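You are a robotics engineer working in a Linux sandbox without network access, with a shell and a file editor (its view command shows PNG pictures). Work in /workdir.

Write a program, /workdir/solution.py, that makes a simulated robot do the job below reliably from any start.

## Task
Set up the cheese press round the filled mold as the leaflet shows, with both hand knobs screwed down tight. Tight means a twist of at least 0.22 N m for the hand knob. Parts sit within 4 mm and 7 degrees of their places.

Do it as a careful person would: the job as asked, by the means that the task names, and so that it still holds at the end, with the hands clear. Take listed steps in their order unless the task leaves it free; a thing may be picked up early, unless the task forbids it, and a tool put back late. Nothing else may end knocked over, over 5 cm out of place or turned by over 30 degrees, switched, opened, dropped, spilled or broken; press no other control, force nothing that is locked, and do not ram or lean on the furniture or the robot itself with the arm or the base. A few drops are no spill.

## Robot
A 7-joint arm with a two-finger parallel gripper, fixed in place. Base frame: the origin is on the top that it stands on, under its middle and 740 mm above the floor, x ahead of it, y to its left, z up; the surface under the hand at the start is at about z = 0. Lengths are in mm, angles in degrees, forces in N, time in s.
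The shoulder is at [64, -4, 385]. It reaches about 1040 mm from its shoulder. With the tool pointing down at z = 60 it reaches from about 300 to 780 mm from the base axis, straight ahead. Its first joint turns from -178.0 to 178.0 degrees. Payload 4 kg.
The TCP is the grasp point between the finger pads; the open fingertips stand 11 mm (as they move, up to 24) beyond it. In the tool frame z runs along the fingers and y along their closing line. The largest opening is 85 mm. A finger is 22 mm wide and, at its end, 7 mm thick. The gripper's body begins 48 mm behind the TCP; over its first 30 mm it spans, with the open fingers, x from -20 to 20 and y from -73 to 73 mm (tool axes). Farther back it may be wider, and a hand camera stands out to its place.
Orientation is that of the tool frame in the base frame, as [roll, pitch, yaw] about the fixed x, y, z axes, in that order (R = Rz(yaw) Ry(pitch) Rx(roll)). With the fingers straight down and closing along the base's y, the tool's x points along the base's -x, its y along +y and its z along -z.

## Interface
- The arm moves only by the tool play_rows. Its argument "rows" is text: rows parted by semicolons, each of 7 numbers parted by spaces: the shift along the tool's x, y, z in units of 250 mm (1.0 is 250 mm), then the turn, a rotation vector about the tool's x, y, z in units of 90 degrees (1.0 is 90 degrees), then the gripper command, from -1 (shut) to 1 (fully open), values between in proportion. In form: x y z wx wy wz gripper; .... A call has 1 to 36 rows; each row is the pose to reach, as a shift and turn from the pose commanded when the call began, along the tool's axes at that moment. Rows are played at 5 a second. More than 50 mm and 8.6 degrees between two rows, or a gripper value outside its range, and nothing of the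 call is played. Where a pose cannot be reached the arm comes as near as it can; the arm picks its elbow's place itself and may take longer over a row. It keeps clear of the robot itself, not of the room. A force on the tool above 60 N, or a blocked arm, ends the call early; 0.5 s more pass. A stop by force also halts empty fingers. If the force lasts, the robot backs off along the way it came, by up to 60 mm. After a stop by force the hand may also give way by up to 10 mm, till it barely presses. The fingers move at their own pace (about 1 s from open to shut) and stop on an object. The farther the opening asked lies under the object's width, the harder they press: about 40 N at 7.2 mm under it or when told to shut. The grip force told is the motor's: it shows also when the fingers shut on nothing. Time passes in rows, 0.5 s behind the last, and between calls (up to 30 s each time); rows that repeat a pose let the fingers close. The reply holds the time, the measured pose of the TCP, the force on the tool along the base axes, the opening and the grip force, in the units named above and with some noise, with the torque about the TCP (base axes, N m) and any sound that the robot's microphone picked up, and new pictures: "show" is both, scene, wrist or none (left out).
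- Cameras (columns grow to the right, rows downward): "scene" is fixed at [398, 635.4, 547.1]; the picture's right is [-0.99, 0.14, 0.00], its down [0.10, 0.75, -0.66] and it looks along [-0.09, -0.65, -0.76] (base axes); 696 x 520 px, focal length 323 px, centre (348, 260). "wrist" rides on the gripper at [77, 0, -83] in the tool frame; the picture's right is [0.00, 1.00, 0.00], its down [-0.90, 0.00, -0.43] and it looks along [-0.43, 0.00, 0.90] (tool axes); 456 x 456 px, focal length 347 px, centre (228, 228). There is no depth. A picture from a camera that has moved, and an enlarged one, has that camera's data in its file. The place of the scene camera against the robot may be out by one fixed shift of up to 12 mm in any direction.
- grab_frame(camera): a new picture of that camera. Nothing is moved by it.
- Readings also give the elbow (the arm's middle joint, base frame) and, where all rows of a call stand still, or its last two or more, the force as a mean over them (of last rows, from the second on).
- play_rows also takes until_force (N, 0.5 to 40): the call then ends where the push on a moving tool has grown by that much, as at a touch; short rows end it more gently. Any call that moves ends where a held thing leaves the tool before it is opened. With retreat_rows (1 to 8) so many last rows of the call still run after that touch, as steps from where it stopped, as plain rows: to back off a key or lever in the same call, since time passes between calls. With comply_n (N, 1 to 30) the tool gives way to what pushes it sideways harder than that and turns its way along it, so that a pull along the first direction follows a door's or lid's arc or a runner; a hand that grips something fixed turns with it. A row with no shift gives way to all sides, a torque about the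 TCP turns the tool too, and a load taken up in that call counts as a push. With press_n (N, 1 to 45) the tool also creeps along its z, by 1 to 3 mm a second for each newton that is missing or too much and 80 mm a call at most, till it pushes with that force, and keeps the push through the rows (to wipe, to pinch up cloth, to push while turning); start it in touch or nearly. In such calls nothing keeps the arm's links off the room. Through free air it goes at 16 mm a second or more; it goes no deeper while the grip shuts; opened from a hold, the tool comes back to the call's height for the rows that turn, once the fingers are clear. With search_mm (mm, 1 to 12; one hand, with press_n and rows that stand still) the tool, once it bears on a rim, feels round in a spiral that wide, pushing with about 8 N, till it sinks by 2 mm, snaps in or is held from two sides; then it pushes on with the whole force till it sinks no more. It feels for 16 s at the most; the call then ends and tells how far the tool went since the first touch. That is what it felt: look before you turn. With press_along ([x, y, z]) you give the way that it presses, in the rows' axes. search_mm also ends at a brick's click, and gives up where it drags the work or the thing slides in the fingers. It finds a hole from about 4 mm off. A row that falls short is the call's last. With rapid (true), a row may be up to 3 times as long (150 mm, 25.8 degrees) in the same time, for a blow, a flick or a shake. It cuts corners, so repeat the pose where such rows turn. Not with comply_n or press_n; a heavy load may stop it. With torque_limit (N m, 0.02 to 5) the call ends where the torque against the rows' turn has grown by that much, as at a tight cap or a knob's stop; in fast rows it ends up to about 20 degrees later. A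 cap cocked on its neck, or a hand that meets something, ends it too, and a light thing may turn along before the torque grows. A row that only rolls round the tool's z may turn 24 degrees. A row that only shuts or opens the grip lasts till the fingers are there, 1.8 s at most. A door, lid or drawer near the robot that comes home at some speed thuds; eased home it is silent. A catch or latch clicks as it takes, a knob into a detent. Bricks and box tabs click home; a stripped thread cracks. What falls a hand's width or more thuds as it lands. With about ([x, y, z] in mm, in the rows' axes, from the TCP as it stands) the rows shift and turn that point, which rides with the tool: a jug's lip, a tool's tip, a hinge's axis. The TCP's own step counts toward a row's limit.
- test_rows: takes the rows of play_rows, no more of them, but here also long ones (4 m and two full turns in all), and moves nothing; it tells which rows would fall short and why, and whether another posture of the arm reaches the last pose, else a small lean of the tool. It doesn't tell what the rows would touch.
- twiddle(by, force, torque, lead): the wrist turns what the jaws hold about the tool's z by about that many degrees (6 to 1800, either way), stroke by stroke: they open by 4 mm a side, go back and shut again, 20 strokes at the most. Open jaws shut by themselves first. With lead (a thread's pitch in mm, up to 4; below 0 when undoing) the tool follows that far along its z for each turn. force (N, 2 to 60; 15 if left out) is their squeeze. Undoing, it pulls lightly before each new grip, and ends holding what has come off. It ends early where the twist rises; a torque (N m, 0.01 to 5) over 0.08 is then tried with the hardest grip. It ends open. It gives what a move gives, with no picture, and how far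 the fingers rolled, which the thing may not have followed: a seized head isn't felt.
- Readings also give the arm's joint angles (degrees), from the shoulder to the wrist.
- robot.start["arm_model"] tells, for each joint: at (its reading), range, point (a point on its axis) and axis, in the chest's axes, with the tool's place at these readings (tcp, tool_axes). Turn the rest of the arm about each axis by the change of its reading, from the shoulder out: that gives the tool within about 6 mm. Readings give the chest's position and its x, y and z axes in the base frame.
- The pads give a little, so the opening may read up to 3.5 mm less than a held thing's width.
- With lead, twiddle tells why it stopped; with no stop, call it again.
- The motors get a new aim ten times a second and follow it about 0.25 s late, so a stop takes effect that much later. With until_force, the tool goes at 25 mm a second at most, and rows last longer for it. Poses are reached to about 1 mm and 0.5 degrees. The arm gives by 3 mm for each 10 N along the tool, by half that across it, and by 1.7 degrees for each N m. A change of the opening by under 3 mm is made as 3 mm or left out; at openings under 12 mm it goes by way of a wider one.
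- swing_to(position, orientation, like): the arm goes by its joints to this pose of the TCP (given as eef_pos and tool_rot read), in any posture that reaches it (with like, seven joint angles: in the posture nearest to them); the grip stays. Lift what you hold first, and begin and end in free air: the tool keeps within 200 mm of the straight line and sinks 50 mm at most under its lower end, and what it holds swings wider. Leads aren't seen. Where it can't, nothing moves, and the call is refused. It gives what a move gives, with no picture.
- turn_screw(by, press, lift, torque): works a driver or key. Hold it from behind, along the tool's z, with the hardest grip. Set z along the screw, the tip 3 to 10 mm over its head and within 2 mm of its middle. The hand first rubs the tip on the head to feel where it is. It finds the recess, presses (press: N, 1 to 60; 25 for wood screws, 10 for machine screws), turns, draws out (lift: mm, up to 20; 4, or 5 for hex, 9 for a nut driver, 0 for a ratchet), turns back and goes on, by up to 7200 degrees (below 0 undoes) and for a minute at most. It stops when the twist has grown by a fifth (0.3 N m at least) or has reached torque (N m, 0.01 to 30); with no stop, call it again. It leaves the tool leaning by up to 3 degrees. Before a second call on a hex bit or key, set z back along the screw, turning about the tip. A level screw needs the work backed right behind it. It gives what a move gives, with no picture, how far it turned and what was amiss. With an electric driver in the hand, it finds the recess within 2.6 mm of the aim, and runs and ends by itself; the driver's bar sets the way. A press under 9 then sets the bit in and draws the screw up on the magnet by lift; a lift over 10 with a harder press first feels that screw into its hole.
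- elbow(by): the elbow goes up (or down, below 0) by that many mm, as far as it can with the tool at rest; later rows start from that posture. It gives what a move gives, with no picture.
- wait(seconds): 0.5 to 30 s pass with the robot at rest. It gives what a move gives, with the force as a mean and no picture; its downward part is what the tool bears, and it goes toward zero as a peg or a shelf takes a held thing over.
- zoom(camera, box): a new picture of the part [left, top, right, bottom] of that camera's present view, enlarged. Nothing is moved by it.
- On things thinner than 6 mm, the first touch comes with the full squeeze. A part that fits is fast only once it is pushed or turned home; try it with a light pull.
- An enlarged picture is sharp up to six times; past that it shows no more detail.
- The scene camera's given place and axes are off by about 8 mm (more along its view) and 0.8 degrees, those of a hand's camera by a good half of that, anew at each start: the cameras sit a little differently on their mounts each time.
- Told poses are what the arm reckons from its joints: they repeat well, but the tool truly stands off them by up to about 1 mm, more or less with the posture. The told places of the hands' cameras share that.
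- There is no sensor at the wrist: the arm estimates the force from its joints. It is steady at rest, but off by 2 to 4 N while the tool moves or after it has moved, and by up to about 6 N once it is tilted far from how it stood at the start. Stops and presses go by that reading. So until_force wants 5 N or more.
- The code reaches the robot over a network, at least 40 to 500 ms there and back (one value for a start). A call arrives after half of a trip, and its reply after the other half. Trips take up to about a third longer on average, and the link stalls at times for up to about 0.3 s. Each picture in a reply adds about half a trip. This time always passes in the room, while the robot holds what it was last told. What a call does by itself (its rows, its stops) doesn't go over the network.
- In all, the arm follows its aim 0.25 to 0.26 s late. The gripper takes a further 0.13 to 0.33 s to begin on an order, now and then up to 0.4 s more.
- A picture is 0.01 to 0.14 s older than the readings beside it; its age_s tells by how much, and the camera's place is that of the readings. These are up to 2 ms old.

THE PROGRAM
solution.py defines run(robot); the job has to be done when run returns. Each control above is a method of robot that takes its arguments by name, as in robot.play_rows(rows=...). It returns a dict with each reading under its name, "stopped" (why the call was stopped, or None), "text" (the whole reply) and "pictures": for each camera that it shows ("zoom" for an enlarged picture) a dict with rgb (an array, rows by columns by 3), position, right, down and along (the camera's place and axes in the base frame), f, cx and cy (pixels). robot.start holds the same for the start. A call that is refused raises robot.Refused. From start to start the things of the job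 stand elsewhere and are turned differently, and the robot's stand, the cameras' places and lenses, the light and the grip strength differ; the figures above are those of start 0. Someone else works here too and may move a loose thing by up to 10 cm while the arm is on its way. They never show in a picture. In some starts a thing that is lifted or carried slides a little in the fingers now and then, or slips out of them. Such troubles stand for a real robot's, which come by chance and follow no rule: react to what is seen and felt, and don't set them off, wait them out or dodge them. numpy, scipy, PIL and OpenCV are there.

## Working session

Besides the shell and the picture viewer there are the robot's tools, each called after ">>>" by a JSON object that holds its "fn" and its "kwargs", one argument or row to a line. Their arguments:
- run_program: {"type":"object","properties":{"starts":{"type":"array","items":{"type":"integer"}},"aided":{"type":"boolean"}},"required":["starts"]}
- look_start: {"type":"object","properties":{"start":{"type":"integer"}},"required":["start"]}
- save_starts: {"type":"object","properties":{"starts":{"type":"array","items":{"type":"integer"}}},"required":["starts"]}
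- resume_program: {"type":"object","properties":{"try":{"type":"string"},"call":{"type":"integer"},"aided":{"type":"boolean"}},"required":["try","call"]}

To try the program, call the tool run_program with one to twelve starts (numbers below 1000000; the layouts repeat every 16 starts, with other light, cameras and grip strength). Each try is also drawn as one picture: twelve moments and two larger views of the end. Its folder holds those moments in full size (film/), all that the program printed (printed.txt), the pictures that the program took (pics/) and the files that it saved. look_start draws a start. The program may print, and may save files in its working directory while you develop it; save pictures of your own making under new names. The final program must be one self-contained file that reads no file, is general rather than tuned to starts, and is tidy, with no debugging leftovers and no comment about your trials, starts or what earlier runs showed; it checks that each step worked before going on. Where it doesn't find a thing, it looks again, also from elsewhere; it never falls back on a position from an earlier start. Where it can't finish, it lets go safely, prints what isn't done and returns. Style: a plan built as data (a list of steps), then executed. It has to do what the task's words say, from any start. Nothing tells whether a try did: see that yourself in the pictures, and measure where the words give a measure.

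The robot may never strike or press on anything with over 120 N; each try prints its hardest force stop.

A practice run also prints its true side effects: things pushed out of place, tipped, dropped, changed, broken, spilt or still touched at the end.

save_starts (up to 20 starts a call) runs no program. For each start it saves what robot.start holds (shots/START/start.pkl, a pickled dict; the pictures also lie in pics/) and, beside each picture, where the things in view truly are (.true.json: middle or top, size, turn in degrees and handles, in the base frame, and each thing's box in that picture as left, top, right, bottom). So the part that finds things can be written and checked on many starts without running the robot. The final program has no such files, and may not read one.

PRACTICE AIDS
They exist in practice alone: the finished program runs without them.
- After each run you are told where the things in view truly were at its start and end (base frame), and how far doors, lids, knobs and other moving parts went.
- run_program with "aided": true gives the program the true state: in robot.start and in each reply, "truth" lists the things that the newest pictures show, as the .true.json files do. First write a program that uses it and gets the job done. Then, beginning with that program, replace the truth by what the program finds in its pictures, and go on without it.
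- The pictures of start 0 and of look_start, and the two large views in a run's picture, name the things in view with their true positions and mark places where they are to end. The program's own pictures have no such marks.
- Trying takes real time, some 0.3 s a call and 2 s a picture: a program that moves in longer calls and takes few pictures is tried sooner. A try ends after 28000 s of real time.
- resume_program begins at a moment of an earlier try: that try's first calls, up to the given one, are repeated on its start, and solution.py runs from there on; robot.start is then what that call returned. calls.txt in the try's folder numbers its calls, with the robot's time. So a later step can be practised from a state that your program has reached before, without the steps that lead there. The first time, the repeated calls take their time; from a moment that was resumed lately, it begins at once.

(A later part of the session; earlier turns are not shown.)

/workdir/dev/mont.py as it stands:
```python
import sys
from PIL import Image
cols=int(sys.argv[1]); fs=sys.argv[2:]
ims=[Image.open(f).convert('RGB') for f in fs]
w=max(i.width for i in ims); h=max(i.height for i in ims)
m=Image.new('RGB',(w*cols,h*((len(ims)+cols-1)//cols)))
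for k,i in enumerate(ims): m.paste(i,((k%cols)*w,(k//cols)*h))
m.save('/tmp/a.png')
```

View /tmp/b.png

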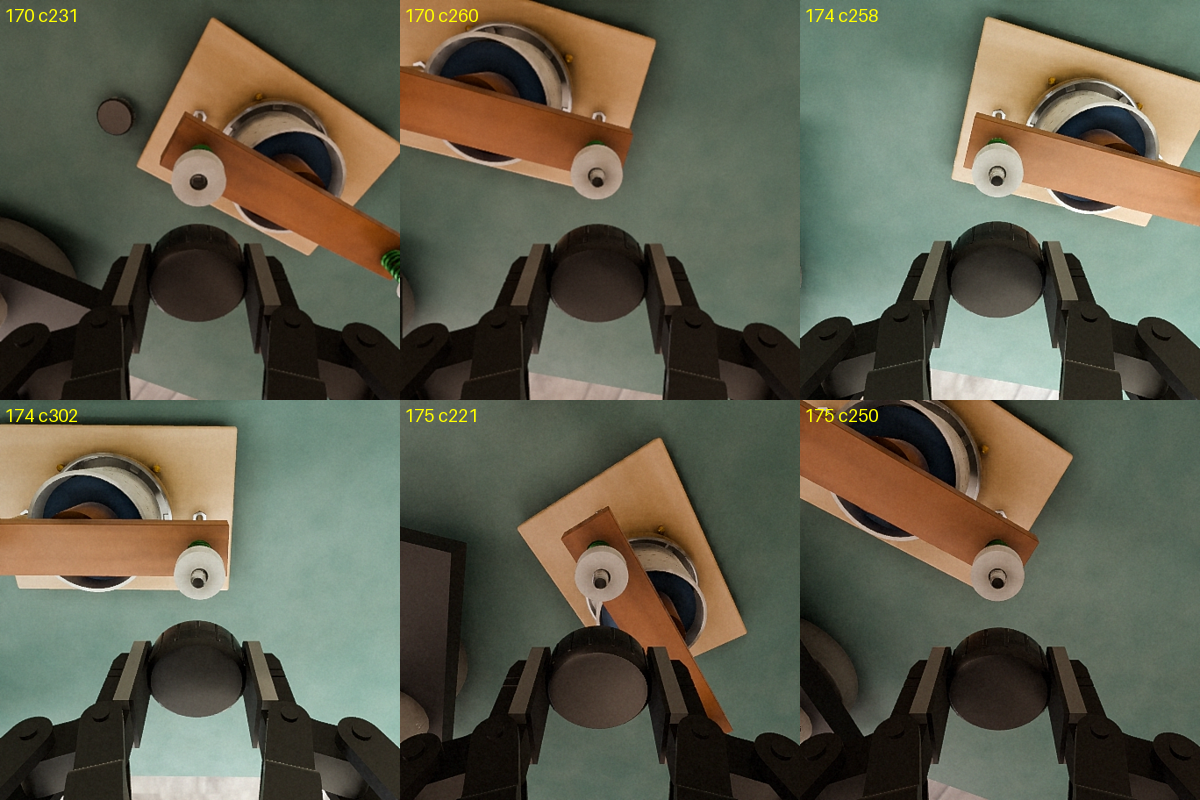

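View /tmp/a.png

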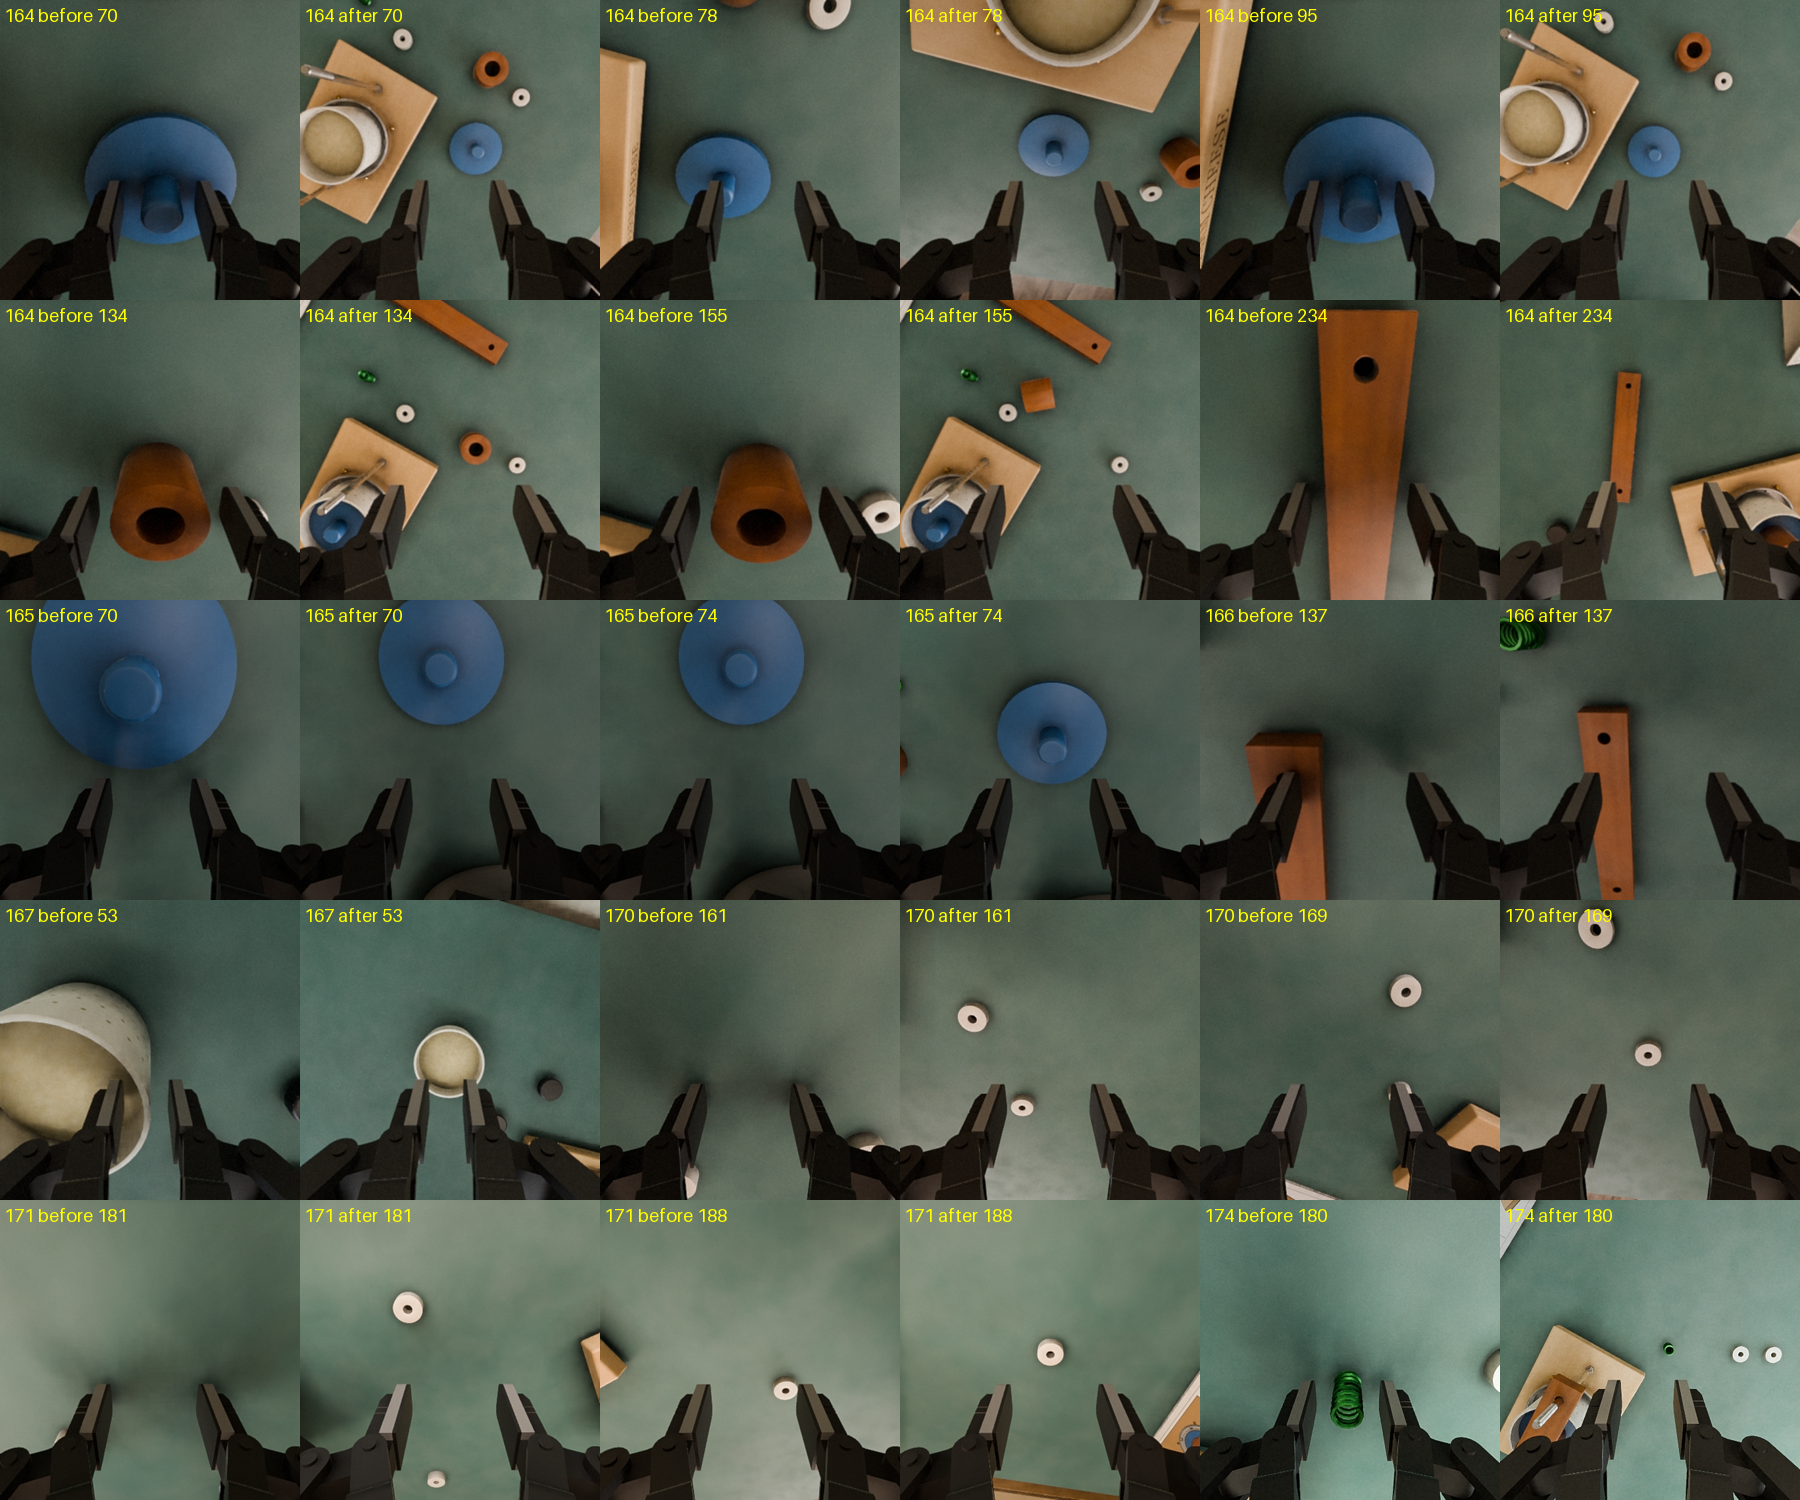

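>>> {"fn": "run_program", "kwargs": {
  "starts": [176,177,178,179,180,181,182,183,184,185,186,187]
}}

```text
start 176: the program ran to its end; ended at 866 s after 302 calls; force stops 0; side effects: none; picture: runs/034_start176/film.png
truly, at the start (base frame, mm): whey pan middle [131.0, 309.0, 10.0], turned 7.0 degrees; filled cheese mold middle [-65.0, 380.0, 39.0], turned -105.0 degrees; follower middle [464.0, 148.0, 19.0], turned 159.0 degrees; pusher block middle [691.0, 122.0, 23.0], turned -43.0 degrees; pressure bar middle [712.0, 418.0, 9.0], turned -166.0 degrees; press spring middle [569.0, 490.0, 17.0], turned 154.0 degrees; thrust collar middle [435.0, 481.0, 6.0], turned -13.0 degrees; press spring middle [548.0, 62.0, 17.0], turned -52.0 degrees; thrust collar middle [627.0, 211.0, 6.0], turned -150.0 degrees; hand knob middle [193.0, 568.0, 12.0], turned -84.0 degrees; hand knob middle [282.0, 541.0, 12.0], turned 30.0 degrees; cheese press base middle [372.0, 360.0, 108.0], turned 0.0 degrees
truly, at the end (base frame, mm): whey pan middle [372.0, 358.0, 43.0], turned -56.0 degrees; filled cheese mold middle [373.0, 359.0, 75.0], turned 158.0 degrees; follower middle [371.0, 359.0, 105.0], turned -178.0 degrees; pusher block middle [372.0, 359.0, 121.0], turned -4.0 degrees; pressure bar middle [373.0, 360.0, 153.0], turned 180.0 degrees; press spring middle [463.0, 361.0, 179.0], turned 152.0 degrees; press spring middle [283.0, 359.0, 180.0], turned -1.0 degrees; thrust collar middle [462.0, 360.0, 201.0], turned -126.0 degrees; hand knob middle [462.0, 360.0, 218.0], turned 71.0 degrees; hand knob middle [282.0, 360.0, 219.0], turned 65.0 degrees; cheese press base middle [372.0, 360.0, 108.0], turned 0.0 degrees
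The cheese press is set up and both hand knobs are tight.

start 177: the program ran to its end; ended at 876 s after 314 calls; force stops 0; side effects: none; picture: runs/034_start177/film.png
truly, at the start (base frame, mm): whey pan middle [170.0, 586.0, 10.0], turned -99.0 degrees; filled cheese mold middle [538.0, 499.0, 39.0], turned 25.0 degrees; follower middle [138.0, 293.0, 19.0], turned -116.0 degrees; pusher block middle [298.0, 47.0, 23.0], turned -134.0 degrees; pressure bar middle [475.0, 172.0, 9.0], turned 76.0 degrees; press spring middle [209.0, 483.0, 17.0], turned -178.0 degrees; thrust collar middle [411.0, -72.0, 6.0], turned -4.0 degrees; press spring middle [504.0, 312.0, 17.0], turned 142.0 degrees; thrust collar middle [353.0, 172.0, 6.0], turned 82.0 degrees; hand knob middle [389.0, 621.0, 12.0], turned -1.0 degrees; hand knob middle [304.0, 740.0, 12.0], turned -78.0 degrees; cheese press base middle [360.0, 428.0, 108.0], turned -90.0 degrees
truly, at the end (base frame, mm): whey pan middle [360.0, 428.0, 42.0], turned -90.0 degrees; filled cheese mold middle [359.0, 427.0, 75.0], turned 66.0 degrees; follower middle [360.0, 427.0, 105.0], turned -146.0 degrees; pusher block middle [360.0, 427.0, 121.0], turned -97.0 degrees; pressure bar middle [360.0, 428.0, 153.0], turned 90.0 degrees; press spring middle [360.0, 517.0, 179.0], turned 168.0 degrees; thrust collar middle [361.0, 338.0, 201.0], turned 59.0 degrees; press spring middle [360.0, 339.0, 179.0], turned 153.0 degrees; thrust collar middle [360.0, 518.0, 202.0], turned 110.0 degrees; hand knob middle [360.0, 338.0, 218.0], turned -174.0 degrees; hand knob middle [360.0, 518.0, 219.0], turned -107.0 degrees; cheese press base middle [360.0, 428.0, 108.0], turned -90.0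 degrees
The cheese press is set up and both hand knobs are tight.

start 178: the program ran to its end; ended at 846 s after 303 calls; force stops 0; side effects: none; picture: runs/034_start178/film.png
truly, at the start (base frame, mm): whey pan middle [91.0, 406.0, 10.0], turned -51.0 degrees; filled cheese mold middle [225.0, 623.0, 39.0], turned -47.0 degrees; follower middle [359.0, -80.0, 19.0], turned -28.0 degrees; pusher block middle [259.0, 40.0, 23.0], turned 81.0 degrees; pressure bar middle [418.0, 304.0, 9.0], turned 120.0 degrees; press spring middle [175.0, 86.0, 17.0], turned 138.0 degrees; thrust collar middle [549.0, -33.0, 6.0], turned -136.0 degrees; press spring middle [528.0, 118.0, 17.0], turned 19.0 degrees; thrust collar middle [697.0, 56.0, 6.0], turned -96.0 degrees; hand knob middle [276.0, 453.0, 12.0], turned -119.0 degrees; hand knob middle [68.0, 599.0, 12.0], turned -154.0 degrees; cheese press base middle [305.0, 204.0, 108.0], turned -45.0 degrees; cheese press leaflet middle [731.0, 227.0, 133.0], turned -44.0 degrees
truly, at the end (base frame, mm): whey pan middle [305.0, 202.0, 43.0], turned -164.0 degrees; filled cheese mold middle [305.0, 204.0, 76.0], turned -160.0 degrees; follower middle [306.0, 204.0, 106.0], turned 2.0 degrees; pusher block middle [306.0, 204.0, 122.0], turned 67.0 degrees; pressure bar middle [306.0, 204.0, 154.0], turned -45.0 degrees; press spring middle [242.0, 269.0, 180.0], turned -156.0 degrees; thrust collar middle [370.0, 141.0, 202.0], turned -100.0 degrees; press spring middle [370.0, 141.0, 179.0], turned 30.0 degrees; thrust collar middle [242.0, 267.0, 202.0], turned -37.0 degrees; hand knob middle [242.0, 267.0, 219.0], turned -66.0 degrees; hand knob middle [369.0, 140.0, 219.0],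 turned 53.0 degrees; cheese press base middle [306.0, 204.0, 108.0], turned -45.0 degrees
The cheese press is set up and both hand knobs are tight.

start 179: the program ran to its end; ended at 851 s after 290 calls; force stops 0; side effects: none; picture: runs/034_start179/film.png
truly, at the start (base frame, mm): whey pan middle [229.0, 255.0, 10.0], turned -103.0 degrees; filled cheese mold middle [490.0, 306.0, 39.0], turned 81.0 degrees; follower middle [103.0, -254.0, 19.0], turned -109.0 degrees; pusher block middle [295.0, -182.0, 23.0], turned 127.0 degrees; pressure bar middle [422.0, -319.0, 9.0], turned 65.0 degrees; press spring middle [492.0, -61.0, 17.0], turned -133.0 degrees; thrust collar middle [219.0, -232.0, 6.0], turned 130.0 degrees; press spring middle [554.0, -165.0, 17.0], turned 99.0 degrees; thrust collar middle [276.0, -275.0, 6.0], turned -34.0 degrees; hand knob middle [353.0, 304.0, 12.0], turned -120.0 degrees; hand knob middle [296.0, 417.0, 12.0], turned 84.0 degrees; cheese press leaflet middle [690.0, -289.0, 133.0], turned -89.0 degrees; cheese press base middle [360.0, 28.0, 108.0], turned -90.0 degrees
truly, at the end (base frame, mm): whey pan middle [360.0, 28.0, 43.0], turned 91.0 degrees; filled cheese mold middle [360.0, 28.0, 75.0], turned 127.0 degrees; follower middle [359.0, 27.0, 105.0], turned 4.0 degrees; pusher block middle [358.0, 27.0, 121.0], turned -150.0 degrees; pressure bar middle [360.0, 28.0, 153.0], turned -90.0 degrees; press spring middle [359.0, 118.0, 179.0], turned -110.0 degrees; thrust collar middle [360.0, 118.0, 202.0], turned -162.0 degrees; press spring middle [360.0, -62.0, 179.0], turned 129.0 degrees; thrust collar middle [361.0, -61.0, 202.0], turned 1.0 degrees; hand knob middle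 [359.0, 118.0, 219.0], turned 151.0 degrees; hand knob middle [360.0, -62.0, 219.0], turned -89.0 degrees; cheese press base middle [360.0, 28.0, 108.0], turned -90.0 degrees
The cheese press is set up and both hand knobs are tight.

start 180: the program ran to its end; ended at 928 s after 335 calls; force stops 0; side effects: none; picture: runs/034_start180/film.png
truly, at the start (base frame, mm): whey pan middle [370.0, 146.0, 10.0], turned 123.0 degrees; filled cheese mold middle [631.0, 149.0, 39.0], turned -176.0 degrees; follower middle [428.0, -191.0, 19.0], turned -95.0 degrees; pusher block middle [563.0, -247.0, 23.0], turned 54.0 degrees; pressure bar middle [775.0, -227.0, 9.0], turned -135.0 degrees; press spring middle [893.0, -271.0, 17.0], turned -103.0 degrees; thrust collar middle [511.0, -291.0, 6.0], turned -38.0 degrees; press spring middle [720.0, -86.0, 17.0], turned 91.0 degrees; thrust collar middle [648.0, -127.0, 6.0], turned 163.0 degrees; hand knob middle [311.0, 272.0, 12.0], turned 97.0 degrees; hand knob middle [151.0, 273.0, 12.0], turned 98.0 degrees; cheese press base middle [518.0, -8.0, 108.0], turned -45.0 degrees
truly, at the end (base frame, mm): whey pan middle [517.0, -8.0, 43.0], turned 11.0 degrees; filled cheese mold middle [517.0, -7.0, 75.0], turned 131.0 degrees; follower middle [517.0, -7.0, 105.0], turned -66.0 degrees; pusher block middle [516.0, -7.0, 121.0], turned 75.0 degrees; pressure bar middle [517.0, -8.0, 153.0], turned 135.0 degrees; press spring middle [453.0, 56.0, 180.0], turned -64.0 degrees; thrust collar middle [582.0, -72.0, 202.0], turned -26.0 degrees; press spring middle [580.0, -72.0, 179.0], turned 100.0 degrees; thrust collar middle [455.0, 55.0, 202.0], turned 179.0 degrees; hand knob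 middle [454.0, 55.0, 219.0], turned 52.0 degrees; hand knob middle [581.0, -72.0, 219.0], turned -128.0 degrees; cheese press base middle [518.0, -8.0, 108.0], turned -45.0 degrees
The cheese press is set up and both hand knobs are tight.

start 181: the program ran to its end; ended at 818 s after 279 calls; force stops 0; side effects: none; picture: runs/034_start181/film.png
truly, at the start (base frame, mm): whey pan middle [214.0, 275.0, 10.0], turned -61.0 degrees; filled cheese mold middle [583.0, 56.0, 39.0], turned 25.0 degrees; follower middle [167.0, -230.0, 19.0], turned 151.0 degrees; pusher block middle [331.0, -197.0, 23.0], turned 64.0 degrees; pressure bar middle [470.0, -304.0, 9.0], turned -91.0 degrees; press spring middle [401.0, -177.0, 17.0], turned -105.0 degrees; thrust collar middle [396.0, -281.0, 6.0], turned 156.0 degrees; press spring middle [329.0, -270.0, 17.0], turned -121.0 degrees; thrust collar middle [529.0, -87.0, 6.0], turned 42.0 degrees; hand knob middle [351.0, 434.0, 12.0], turned 168.0 degrees; hand knob middle [440.0, 407.0, 12.0], turned -150.0 degrees; cheese press base middle [360.0, 28.0, 108.0], turned -90.0 degrees; cheese press leaflet middle [684.0, -272.0, 133.0], turned -90.0 degrees
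truly, at the end (base frame, mm): whey pan middle [360.0, 29.0, 43.0], turned -30.0 degrees; filled cheese mold middle [359.0, 28.0, 76.0], turned 102.0 degrees; follower middle [360.0, 28.0, 106.0], turned -111.0 degrees; pusher block middle [360.0, 29.0, 121.0], turned 148.0 degrees; pressure bar middle [360.0, 28.0, 153.0], turned 90.0 degrees; press spring middle [361.0, -61.0, 179.0], turned -86.0 degrees; thrust collar middle [360.0, 119.0, 202.0], turned -151.0 degrees; press spring middle [358.0, 117.0, 180.0], turned -57.0 degrees; thrust collar middle [361.0, -62.0, 202.0], turned 59.0 degrees; hand knob middle [360.0, -62.0, 219.0], turned -24.0 degrees; hand knob middle [360.0, 118.0, 219.0], turned -117.0 degrees; cheese press base middle [360.0, 28.0, 108.0], turned -90.0 degrees
The cheese press is set up and both hand knobs are tight.

start 182: the program ran to its end; ended at 856 s after 315 calls; force stops 0; side effects: none; picture: runs/034_start182/film.png
truly, at the start (base frame, mm): whey pan middle [332.0, 558.0, 10.0], turned -105.0 degrees; filled cheese mold middle [444.0, 731.0, 39.0], turned -115.0 degrees; follower middle [304.0, 124.0, 19.0], turned 101.0 degrees; pusher block middle [216.0, -28.0, 23.0], turned -16.0 degrees; pressure bar middle [395.0, 6.0, 9.0], turned -164.0 degrees; press spring middle [409.0, 142.0, 17.0], turned 45.0 degrees; thrust collar middle [233.0, 339.0, 6.0], turned -36.0 degrees; press spring middle [463.0, 109.0, 17.0], turned -13.0 degrees; thrust collar middle [314.0, -133.0, 6.0], turned -98.0 degrees; hand knob middle [495.0, 461.0, 12.0], turned 85.0 degrees; hand knob middle [297.0, 695.0, 12.0], turned -135.0 degrees; cheese press leaflet middle [674.0, -19.0, 133.0], turned -88.0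 degrees; cheese press base middle [360.0, 328.0, 108.0], turned -90.0 degrees
truly, at the end (base frame, mm): whey pan middle [359.0, 328.0, 43.0], turned -87.0 degrees; filled cheese mold middle [358.0, 327.0, 76.0], turned -70.0 degrees; follower middle [360.0, 328.0, 105.0], turned 116.0 degrees; pusher block middle [360.0, 328.0, 121.0], turned 34.0 degrees; pressure bar middle [360.0, 329.0, 153.0], turned -90.0 degrees; press spring middle [360.0, 238.0, 179.0], turned 12.0 degrees; hand knob middle [360.0, 418.0, 219.0], turned 148.0 degrees; hand knob middle [360.0, 238.0, 218.0], turned 40.0 degrees; cheese press base middle [360.0, 328.0, 108.0], turned -90.0 degrees
The cheese press is set up and both hand knobs are tight.

start 183: the program ran to its end; ended at 801 s after 272 calls; force stops 0; side effects: none; picture: runs/034_start183/film.png
truly, at the start (base frame, mm): whey pan middle [127.0, 385.0, 10.0], turned -143.0 degrees; filled cheese mold middle [338.0, 446.0, 39.0], turned -137.0 degrees; follower middle [368.0, -225.0, 19.0], turned 175.0 degrees; pusher block middle [714.0, -204.0, 23.0], turned -123.0 degrees; pressure bar middle [684.0, -20.0, 9.0], turned 177.0 degrees; press spring middle [563.0, 231.0, 17.0], turned -145.0 degrees; thrust collar middle [567.0, -95.0, 6.0], turned -136.0 degrees; press spring middle [561.0, 26.0, 17.0], turned -62.0 degrees; thrust collar middle [780.0, -125.0, 6.0], turned -78.0 degrees; hand knob middle [346.0, 295.0, 12.0], turned -130.0 degrees; hand knob middle [459.0, 305.0, 12.0], turned -151.0 degrees; cheese press base middle [412.0, 98.0, 108.0], turned -45.0 degrees
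truly, at the end (base frame, mm): whey pan middle [413.0, 97.0, 43.0], turned 76.0 degrees; filled cheese mold middle [412.0, 97.0, 76.0], turned 126.0 degrees; follower middle [412.0, 98.0, 105.0], turned -132.0 degrees; pusher block middle [412.0, 98.0, 121.0], turned -108.0 degrees; pressure bar middle [412.0, 98.0, 153.0], turned 135.0 degrees; press spring middle [348.0, 161.0, 180.0], turned -146.0 degrees; thrust collar middle [348.0, 162.0, 202.0], turned -99.0 degrees; press spring middle [477.0, 34.0, 179.0], turned -4.0 degrees; thrust collar middle [475.0, 35.0, 202.0], turned -74.0 degrees; hand knob middle [348.0, 161.0, 219.0], turned -80.0 degrees; hand knob middle [475.0, 34.0, 219.0], turned 38.0 degrees; cheese press base middle [412.0, 98.0, 108.0], turned -45.0 degrees
The cheese press is set up and both hand knobs are tight.

start 184: the program ran to its end; ended at 936 s after 346 calls; force stops 0; side effects: none; picture: runs/034_start184/film.png
truly, at the start (base frame, mm): whey pan middle [169.0, 229.0, 10.0], turned 118.0 degrees; filled cheese mold middle [447.0, 294.0, 39.0], turned 76.0 degrees; follower middle [547.0, -123.0, 19.0], turned -174.0 degrees; pusher block middle [532.0, 116.0, 23.0], turned 58.0 degrees; pressure bar middle [715.0, -78.0, 9.0], turned 110.0 degrees; press spring middle [409.0, -155.0, 17.0], turned 98.0 degrees; thrust collar middle [382.0, -265.0, 6.0], turned -131.0 degrees; press spring middle [278.0, -70.0, 17.0], turned 162.0 degrees; thrust collar middle [486.0, -327.0, 6.0], turned -104.0 degrees; hand knob middle [59.0, 310.0, 12.0], turned 37.0 degrees; hand knob middle [244.0, 378.0, 12.0], turned 35.0 degrees; cheese press base middle [376.0, 62.0, 108.0], turned -45.0 degrees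; cheese press leaflet middle [810.0, 76.0, 133.0], turned -45.0 degrees
truly, at the end (base frame, mm): whey pan middle [376.0, 63.0, 43.0], turned 13.0 degrees; filled cheese mold middle [375.0, 62.0, 75.0], turned 1.0 degrees; follower middle [376.0, 62.0, 105.0], turned -145.0 degrees; pusher block middle [376.0, 62.0, 121.0], turned 43.0 degrees; pressure bar middle [376.0, 62.0, 153.0], turned 135.0 degrees; press spring middle [439.0, -1.0, 179.0], turned 118.0 degrees; thrust collar middle [313.0, 126.0, 202.0], turned -65.0 degrees; press spring middle [313.0, 126.0, 179.0], turned -150.0 degrees; thrust collar middle [439.0, -2.0, 202.0], turned -69.0 degrees; hand knob middle [312.0, 126.0, 219.0], turned -145.0 degrees; hand knob middle [440.0, -1.0, 219.0], turned -86.0 degrees; cheese press base middle [376.0, 62.0, 108.0], turned -45.0 degrees
The cheese press is set up and both hand knobs are tight.

start 185: the program ran to its end; ended at 562 s after 305 calls; force stops 0; side effects: none; picture: runs/034_start185/film.png
truly, at the start (base frame, mm): whey pan middle [166.0, 364.0, 10.0], turned -22.0 degrees; filled cheese mold middle [351.0, 519.0, 39.0], turned 164.0 degrees; follower middle [360.0, -128.0, 19.0], turned -164.0 degrees; pusher block middle [220.0, 14.0, 23.0], turned -14.0 degrees; pressure bar middle [699.0, -53.0, 9.0], turned 153.0 degrees; press spring middle [499.0, -81.0, 17.0], turned -98.0 degrees; thrust collar middle [565.0, 147.0, 6.0], turned -27.0 degrees; press spring middle [491.0, 279.0, 17.0], turned 175.0 degrees; thrust collar middle [592.0, -151.0, 6.0], turned 123.0 degrees; hand knob middle [-65.0, 401.0, 12.0], turned -49.0 degrees; hand knob middle [437.0, 309.0, 12.0], turned 130.0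 degrees; cheese press base middle [341.0, 168.0, 108.0], turned -45.0 degrees; cheese press leaflet middle [765.0, 205.0, 133.0], turned -46.0 degrees
truly, at the end (base frame, mm): whey pan middle [166.0, 364.0, 10.0], turned -22.0 degrees; filled cheese mold middle [351.0, 519.0, 39.0], turned 164.0 degrees; follower middle [360.0, -128.0, 19.0], turned -164.0 degrees; pusher block middle [220.0, 14.0, 23.0], turned -14.0 degrees; pressure bar middle [699.0, -53.0, 9.0], turned 153.0 degrees; press spring middle [499.0, -81.0, 17.0], turned -98.0 degrees; thrust collar middle [565.0, 147.0, 6.0], turned -27.0 degrees; press spring middle [491.0, 279.0, 17.0], turned 175.0 degrees; thrust collar middle [592.0, -151.0, 6.0], turned 123.0 degrees; hand knob middle [-65.0, 401.0, 12.0], turned -49.0 degrees; hand knob middle [437.0, 309.0, 12.0], turned 130.0 degrees
Not done: press base found; parts found; whey pan between the pins; filled mold in the pan; follower on the curd; pusher block on the follower; pressure bar over both rods; spring on the first rod; spring on the second rod; thrust collar on the first rod; thrust collar on the second rod; hand knob screwed onto the first rod; hand knob screwed onto the second rod; both hand knobs tight.

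start 186: the program ran to its end; ended at 894 s after 335 calls; force stops 0; side effects: none; picture: runs/034_start186/film.png
truly, at the start (base frame, mm): whey pan middle [172.0, -306.0, 10.0], turned 14.0 degrees; filled cheese mold middle [576.0, -181.0, 39.0], turned 167.0 degrees; follower middle [197.0, -473.0, 19.0], turned -13.0 degrees; pusher block middle [167.0, -661.0, 23.0], turned 10.0 degrees; pressure bar middle [407.0, -607.0, 9.0], turned -53.0 degrees; press spring middle [420.0, -421.0, 17.0], turned 133.0 degrees; thrust collar middle [310.0, -429.0, 6.0], turned -91.0 degrees; press spring middle [431.0, -463.0, 17.0], turned -158.0 degrees; thrust collar middle [290.0, -513.0, 6.0], turned -60.0 degrees; hand knob middle [311.0, -53.0, 12.0], turned 19.0 degrees; hand knob middle [315.0, 181.0, 12.0], turned 47.0 degrees; cheese press base middle [360.0, -222.0, 108.0], turned -90.0 degrees; cheese press leaflet middle [656.0, -512.0, 133.0], turned -95.0 degrees
truly, at the end (base frame, mm): whey pan middle [361.0, -221.0, 43.0], turned -33.0 degrees; filled cheese mold middle [360.0, -221.0, 76.0], turned 107.0 degrees; follower middle [360.0, -222.0, 105.0], turned 33.0 degrees; pusher block middle [360.0, -222.0, 121.0], turned 48.0 degrees; pressure bar middle [361.0, -223.0, 153.0], turned -90.0 degrees; press spring middle [360.0, -133.0, 180.0], turned 154.0 degrees; thrust collar middle [361.0, -132.0, 202.0], turned -60.0 degrees; press spring middle [360.0, -312.0, 179.0], turned -154.0 degrees; thrust collar middle [361.0, -313.0, 201.0], turned -90.0 degrees; hand knob middle [360.0, -312.0, 218.0], turned 107.0 degrees; hand knob middle [360.0, -132.0, 219.0], turned 41.0 degrees; cheese press base middle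 [360.0, -222.0, 108.0], turned -90.0 degrees
The cheese press is set up and both hand knobs are tight.

start 187: the program ran to its end; ended at 1071 s after 403 calls; force stops 0; side effects: none; picture: runs/034_start187/film.png
truly, at the start (base frame, mm): whey pan middle [766.0, -122.0, 10.0], turned -155.0 degrees; filled cheese mold middle [563.0, -478.0, 39.0], turned -146.0 degrees; follower middle [305.0, -29.0, 19.0], turned -179.0 degrees; pusher block middle [538.0, -84.0, 23.0], turned 53.0 degrees; pressure bar middle [296.0, -404.0, 9.0], turned 179.0 degrees; press spring middle [480.0, -145.0, 17.0], turned 113.0 degrees; thrust collar middle [138.0, -321.0, 6.0], turned -130.0 degrees; press spring middle [144.0, -420.0, 17.0], turned 116.0 degrees; thrust collar middle [278.0, -121.0, 6.0], turned 150.0 degrees; hand knob middle [926.0, -280.0, 12.0], turned -154.0 degrees; hand knob middle [806.0, -449.0, 12.0], turned -42.0 degrees; cheese press base middle [528.0, -260.0, 108.0], turned 180.0 degrees
truly, at the end (base frame, mm): whey pan middle [528.0, -258.0, 43.0], turned -119.0 degrees; filled cheese mold middle [527.0, -258.0, 75.0], turned -108.0 degrees; follower middle [529.0, -257.0, 105.0], turned 145.0 degrees; pusher block middle [529.0, -257.0, 121.0], turned 17.0 degrees; pressure bar middle [528.0, -260.0, 153.0], turned 180.0 degrees; press spring middle [438.0, -261.0, 179.0], turned -7.0 degrees; thrust collar middle [438.0, -260.0, 201.0], turned -92.0 degrees; press spring middle [618.0, -259.0, 180.0], turned -178.0 degrees; thrust collar middle [619.0, -260.0, 202.0], turned 155.0 degrees; hand knob middle [438.0, -259.0, 218.0], turned 25.0 degrees; hand knob middle [618.0, -260.0, 219.0], turned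 49.0 degrees; cheese press base middle [528.0, -259.0, 108.0], turned 180.0 degrees
The cheese press is set up and both hand knobs are tight.
```

```bash
cd /workdir/runs/034_start185/pics && ls | head -24 | tr '\n' ' '; python3 /workdir/dev/mont.py 4 $(ls *wrist.png | sed -n 2,9p); python3 -c "
from PIL import Image
im=Image.open('/tmp/a.png'); im.resize((im.width*3//4,im.height*3//4)).save('/tmp/a.png')"; head -30 ../calls.txt | awk '{printf "%s:%s ",$1,substr($4,1,6)}'
```

```text
000_scene.json 000_scene.png 000_wrist.json 000_wrist.png 001_scene.json 001_scene.png 005_wrist.json 005_wrist.png 008_wrist.json 008_wrist.png 012_wrist.json 012_wrist.png 016_wrist.json 016_wrist.png 020_wrist.json 020_wrist.png 025_wrist.json 025_wrist.png 028_scene.json 028_scene.png 032_wrist.json 032_wrist.png 035_wrist.json 035_wrist.png 1:grab_f 2:test_r 3:play_r 4:grab_f 5:test_r 6:play_r 7:grab_f 8:test_r 9:play_r 10:grab_f 11:test_r 12:play_r 13:grab_f 14:test_r 15:play_r 16:grab_f 17:test_r 18:play_r 19:play_r 20:grab_f 21:wait 22:grab_f 23:test_r 24:play_r 25:grab_f 26:test_r 27:play_r 28:grab_f 29:test_r 30:play_r 
```

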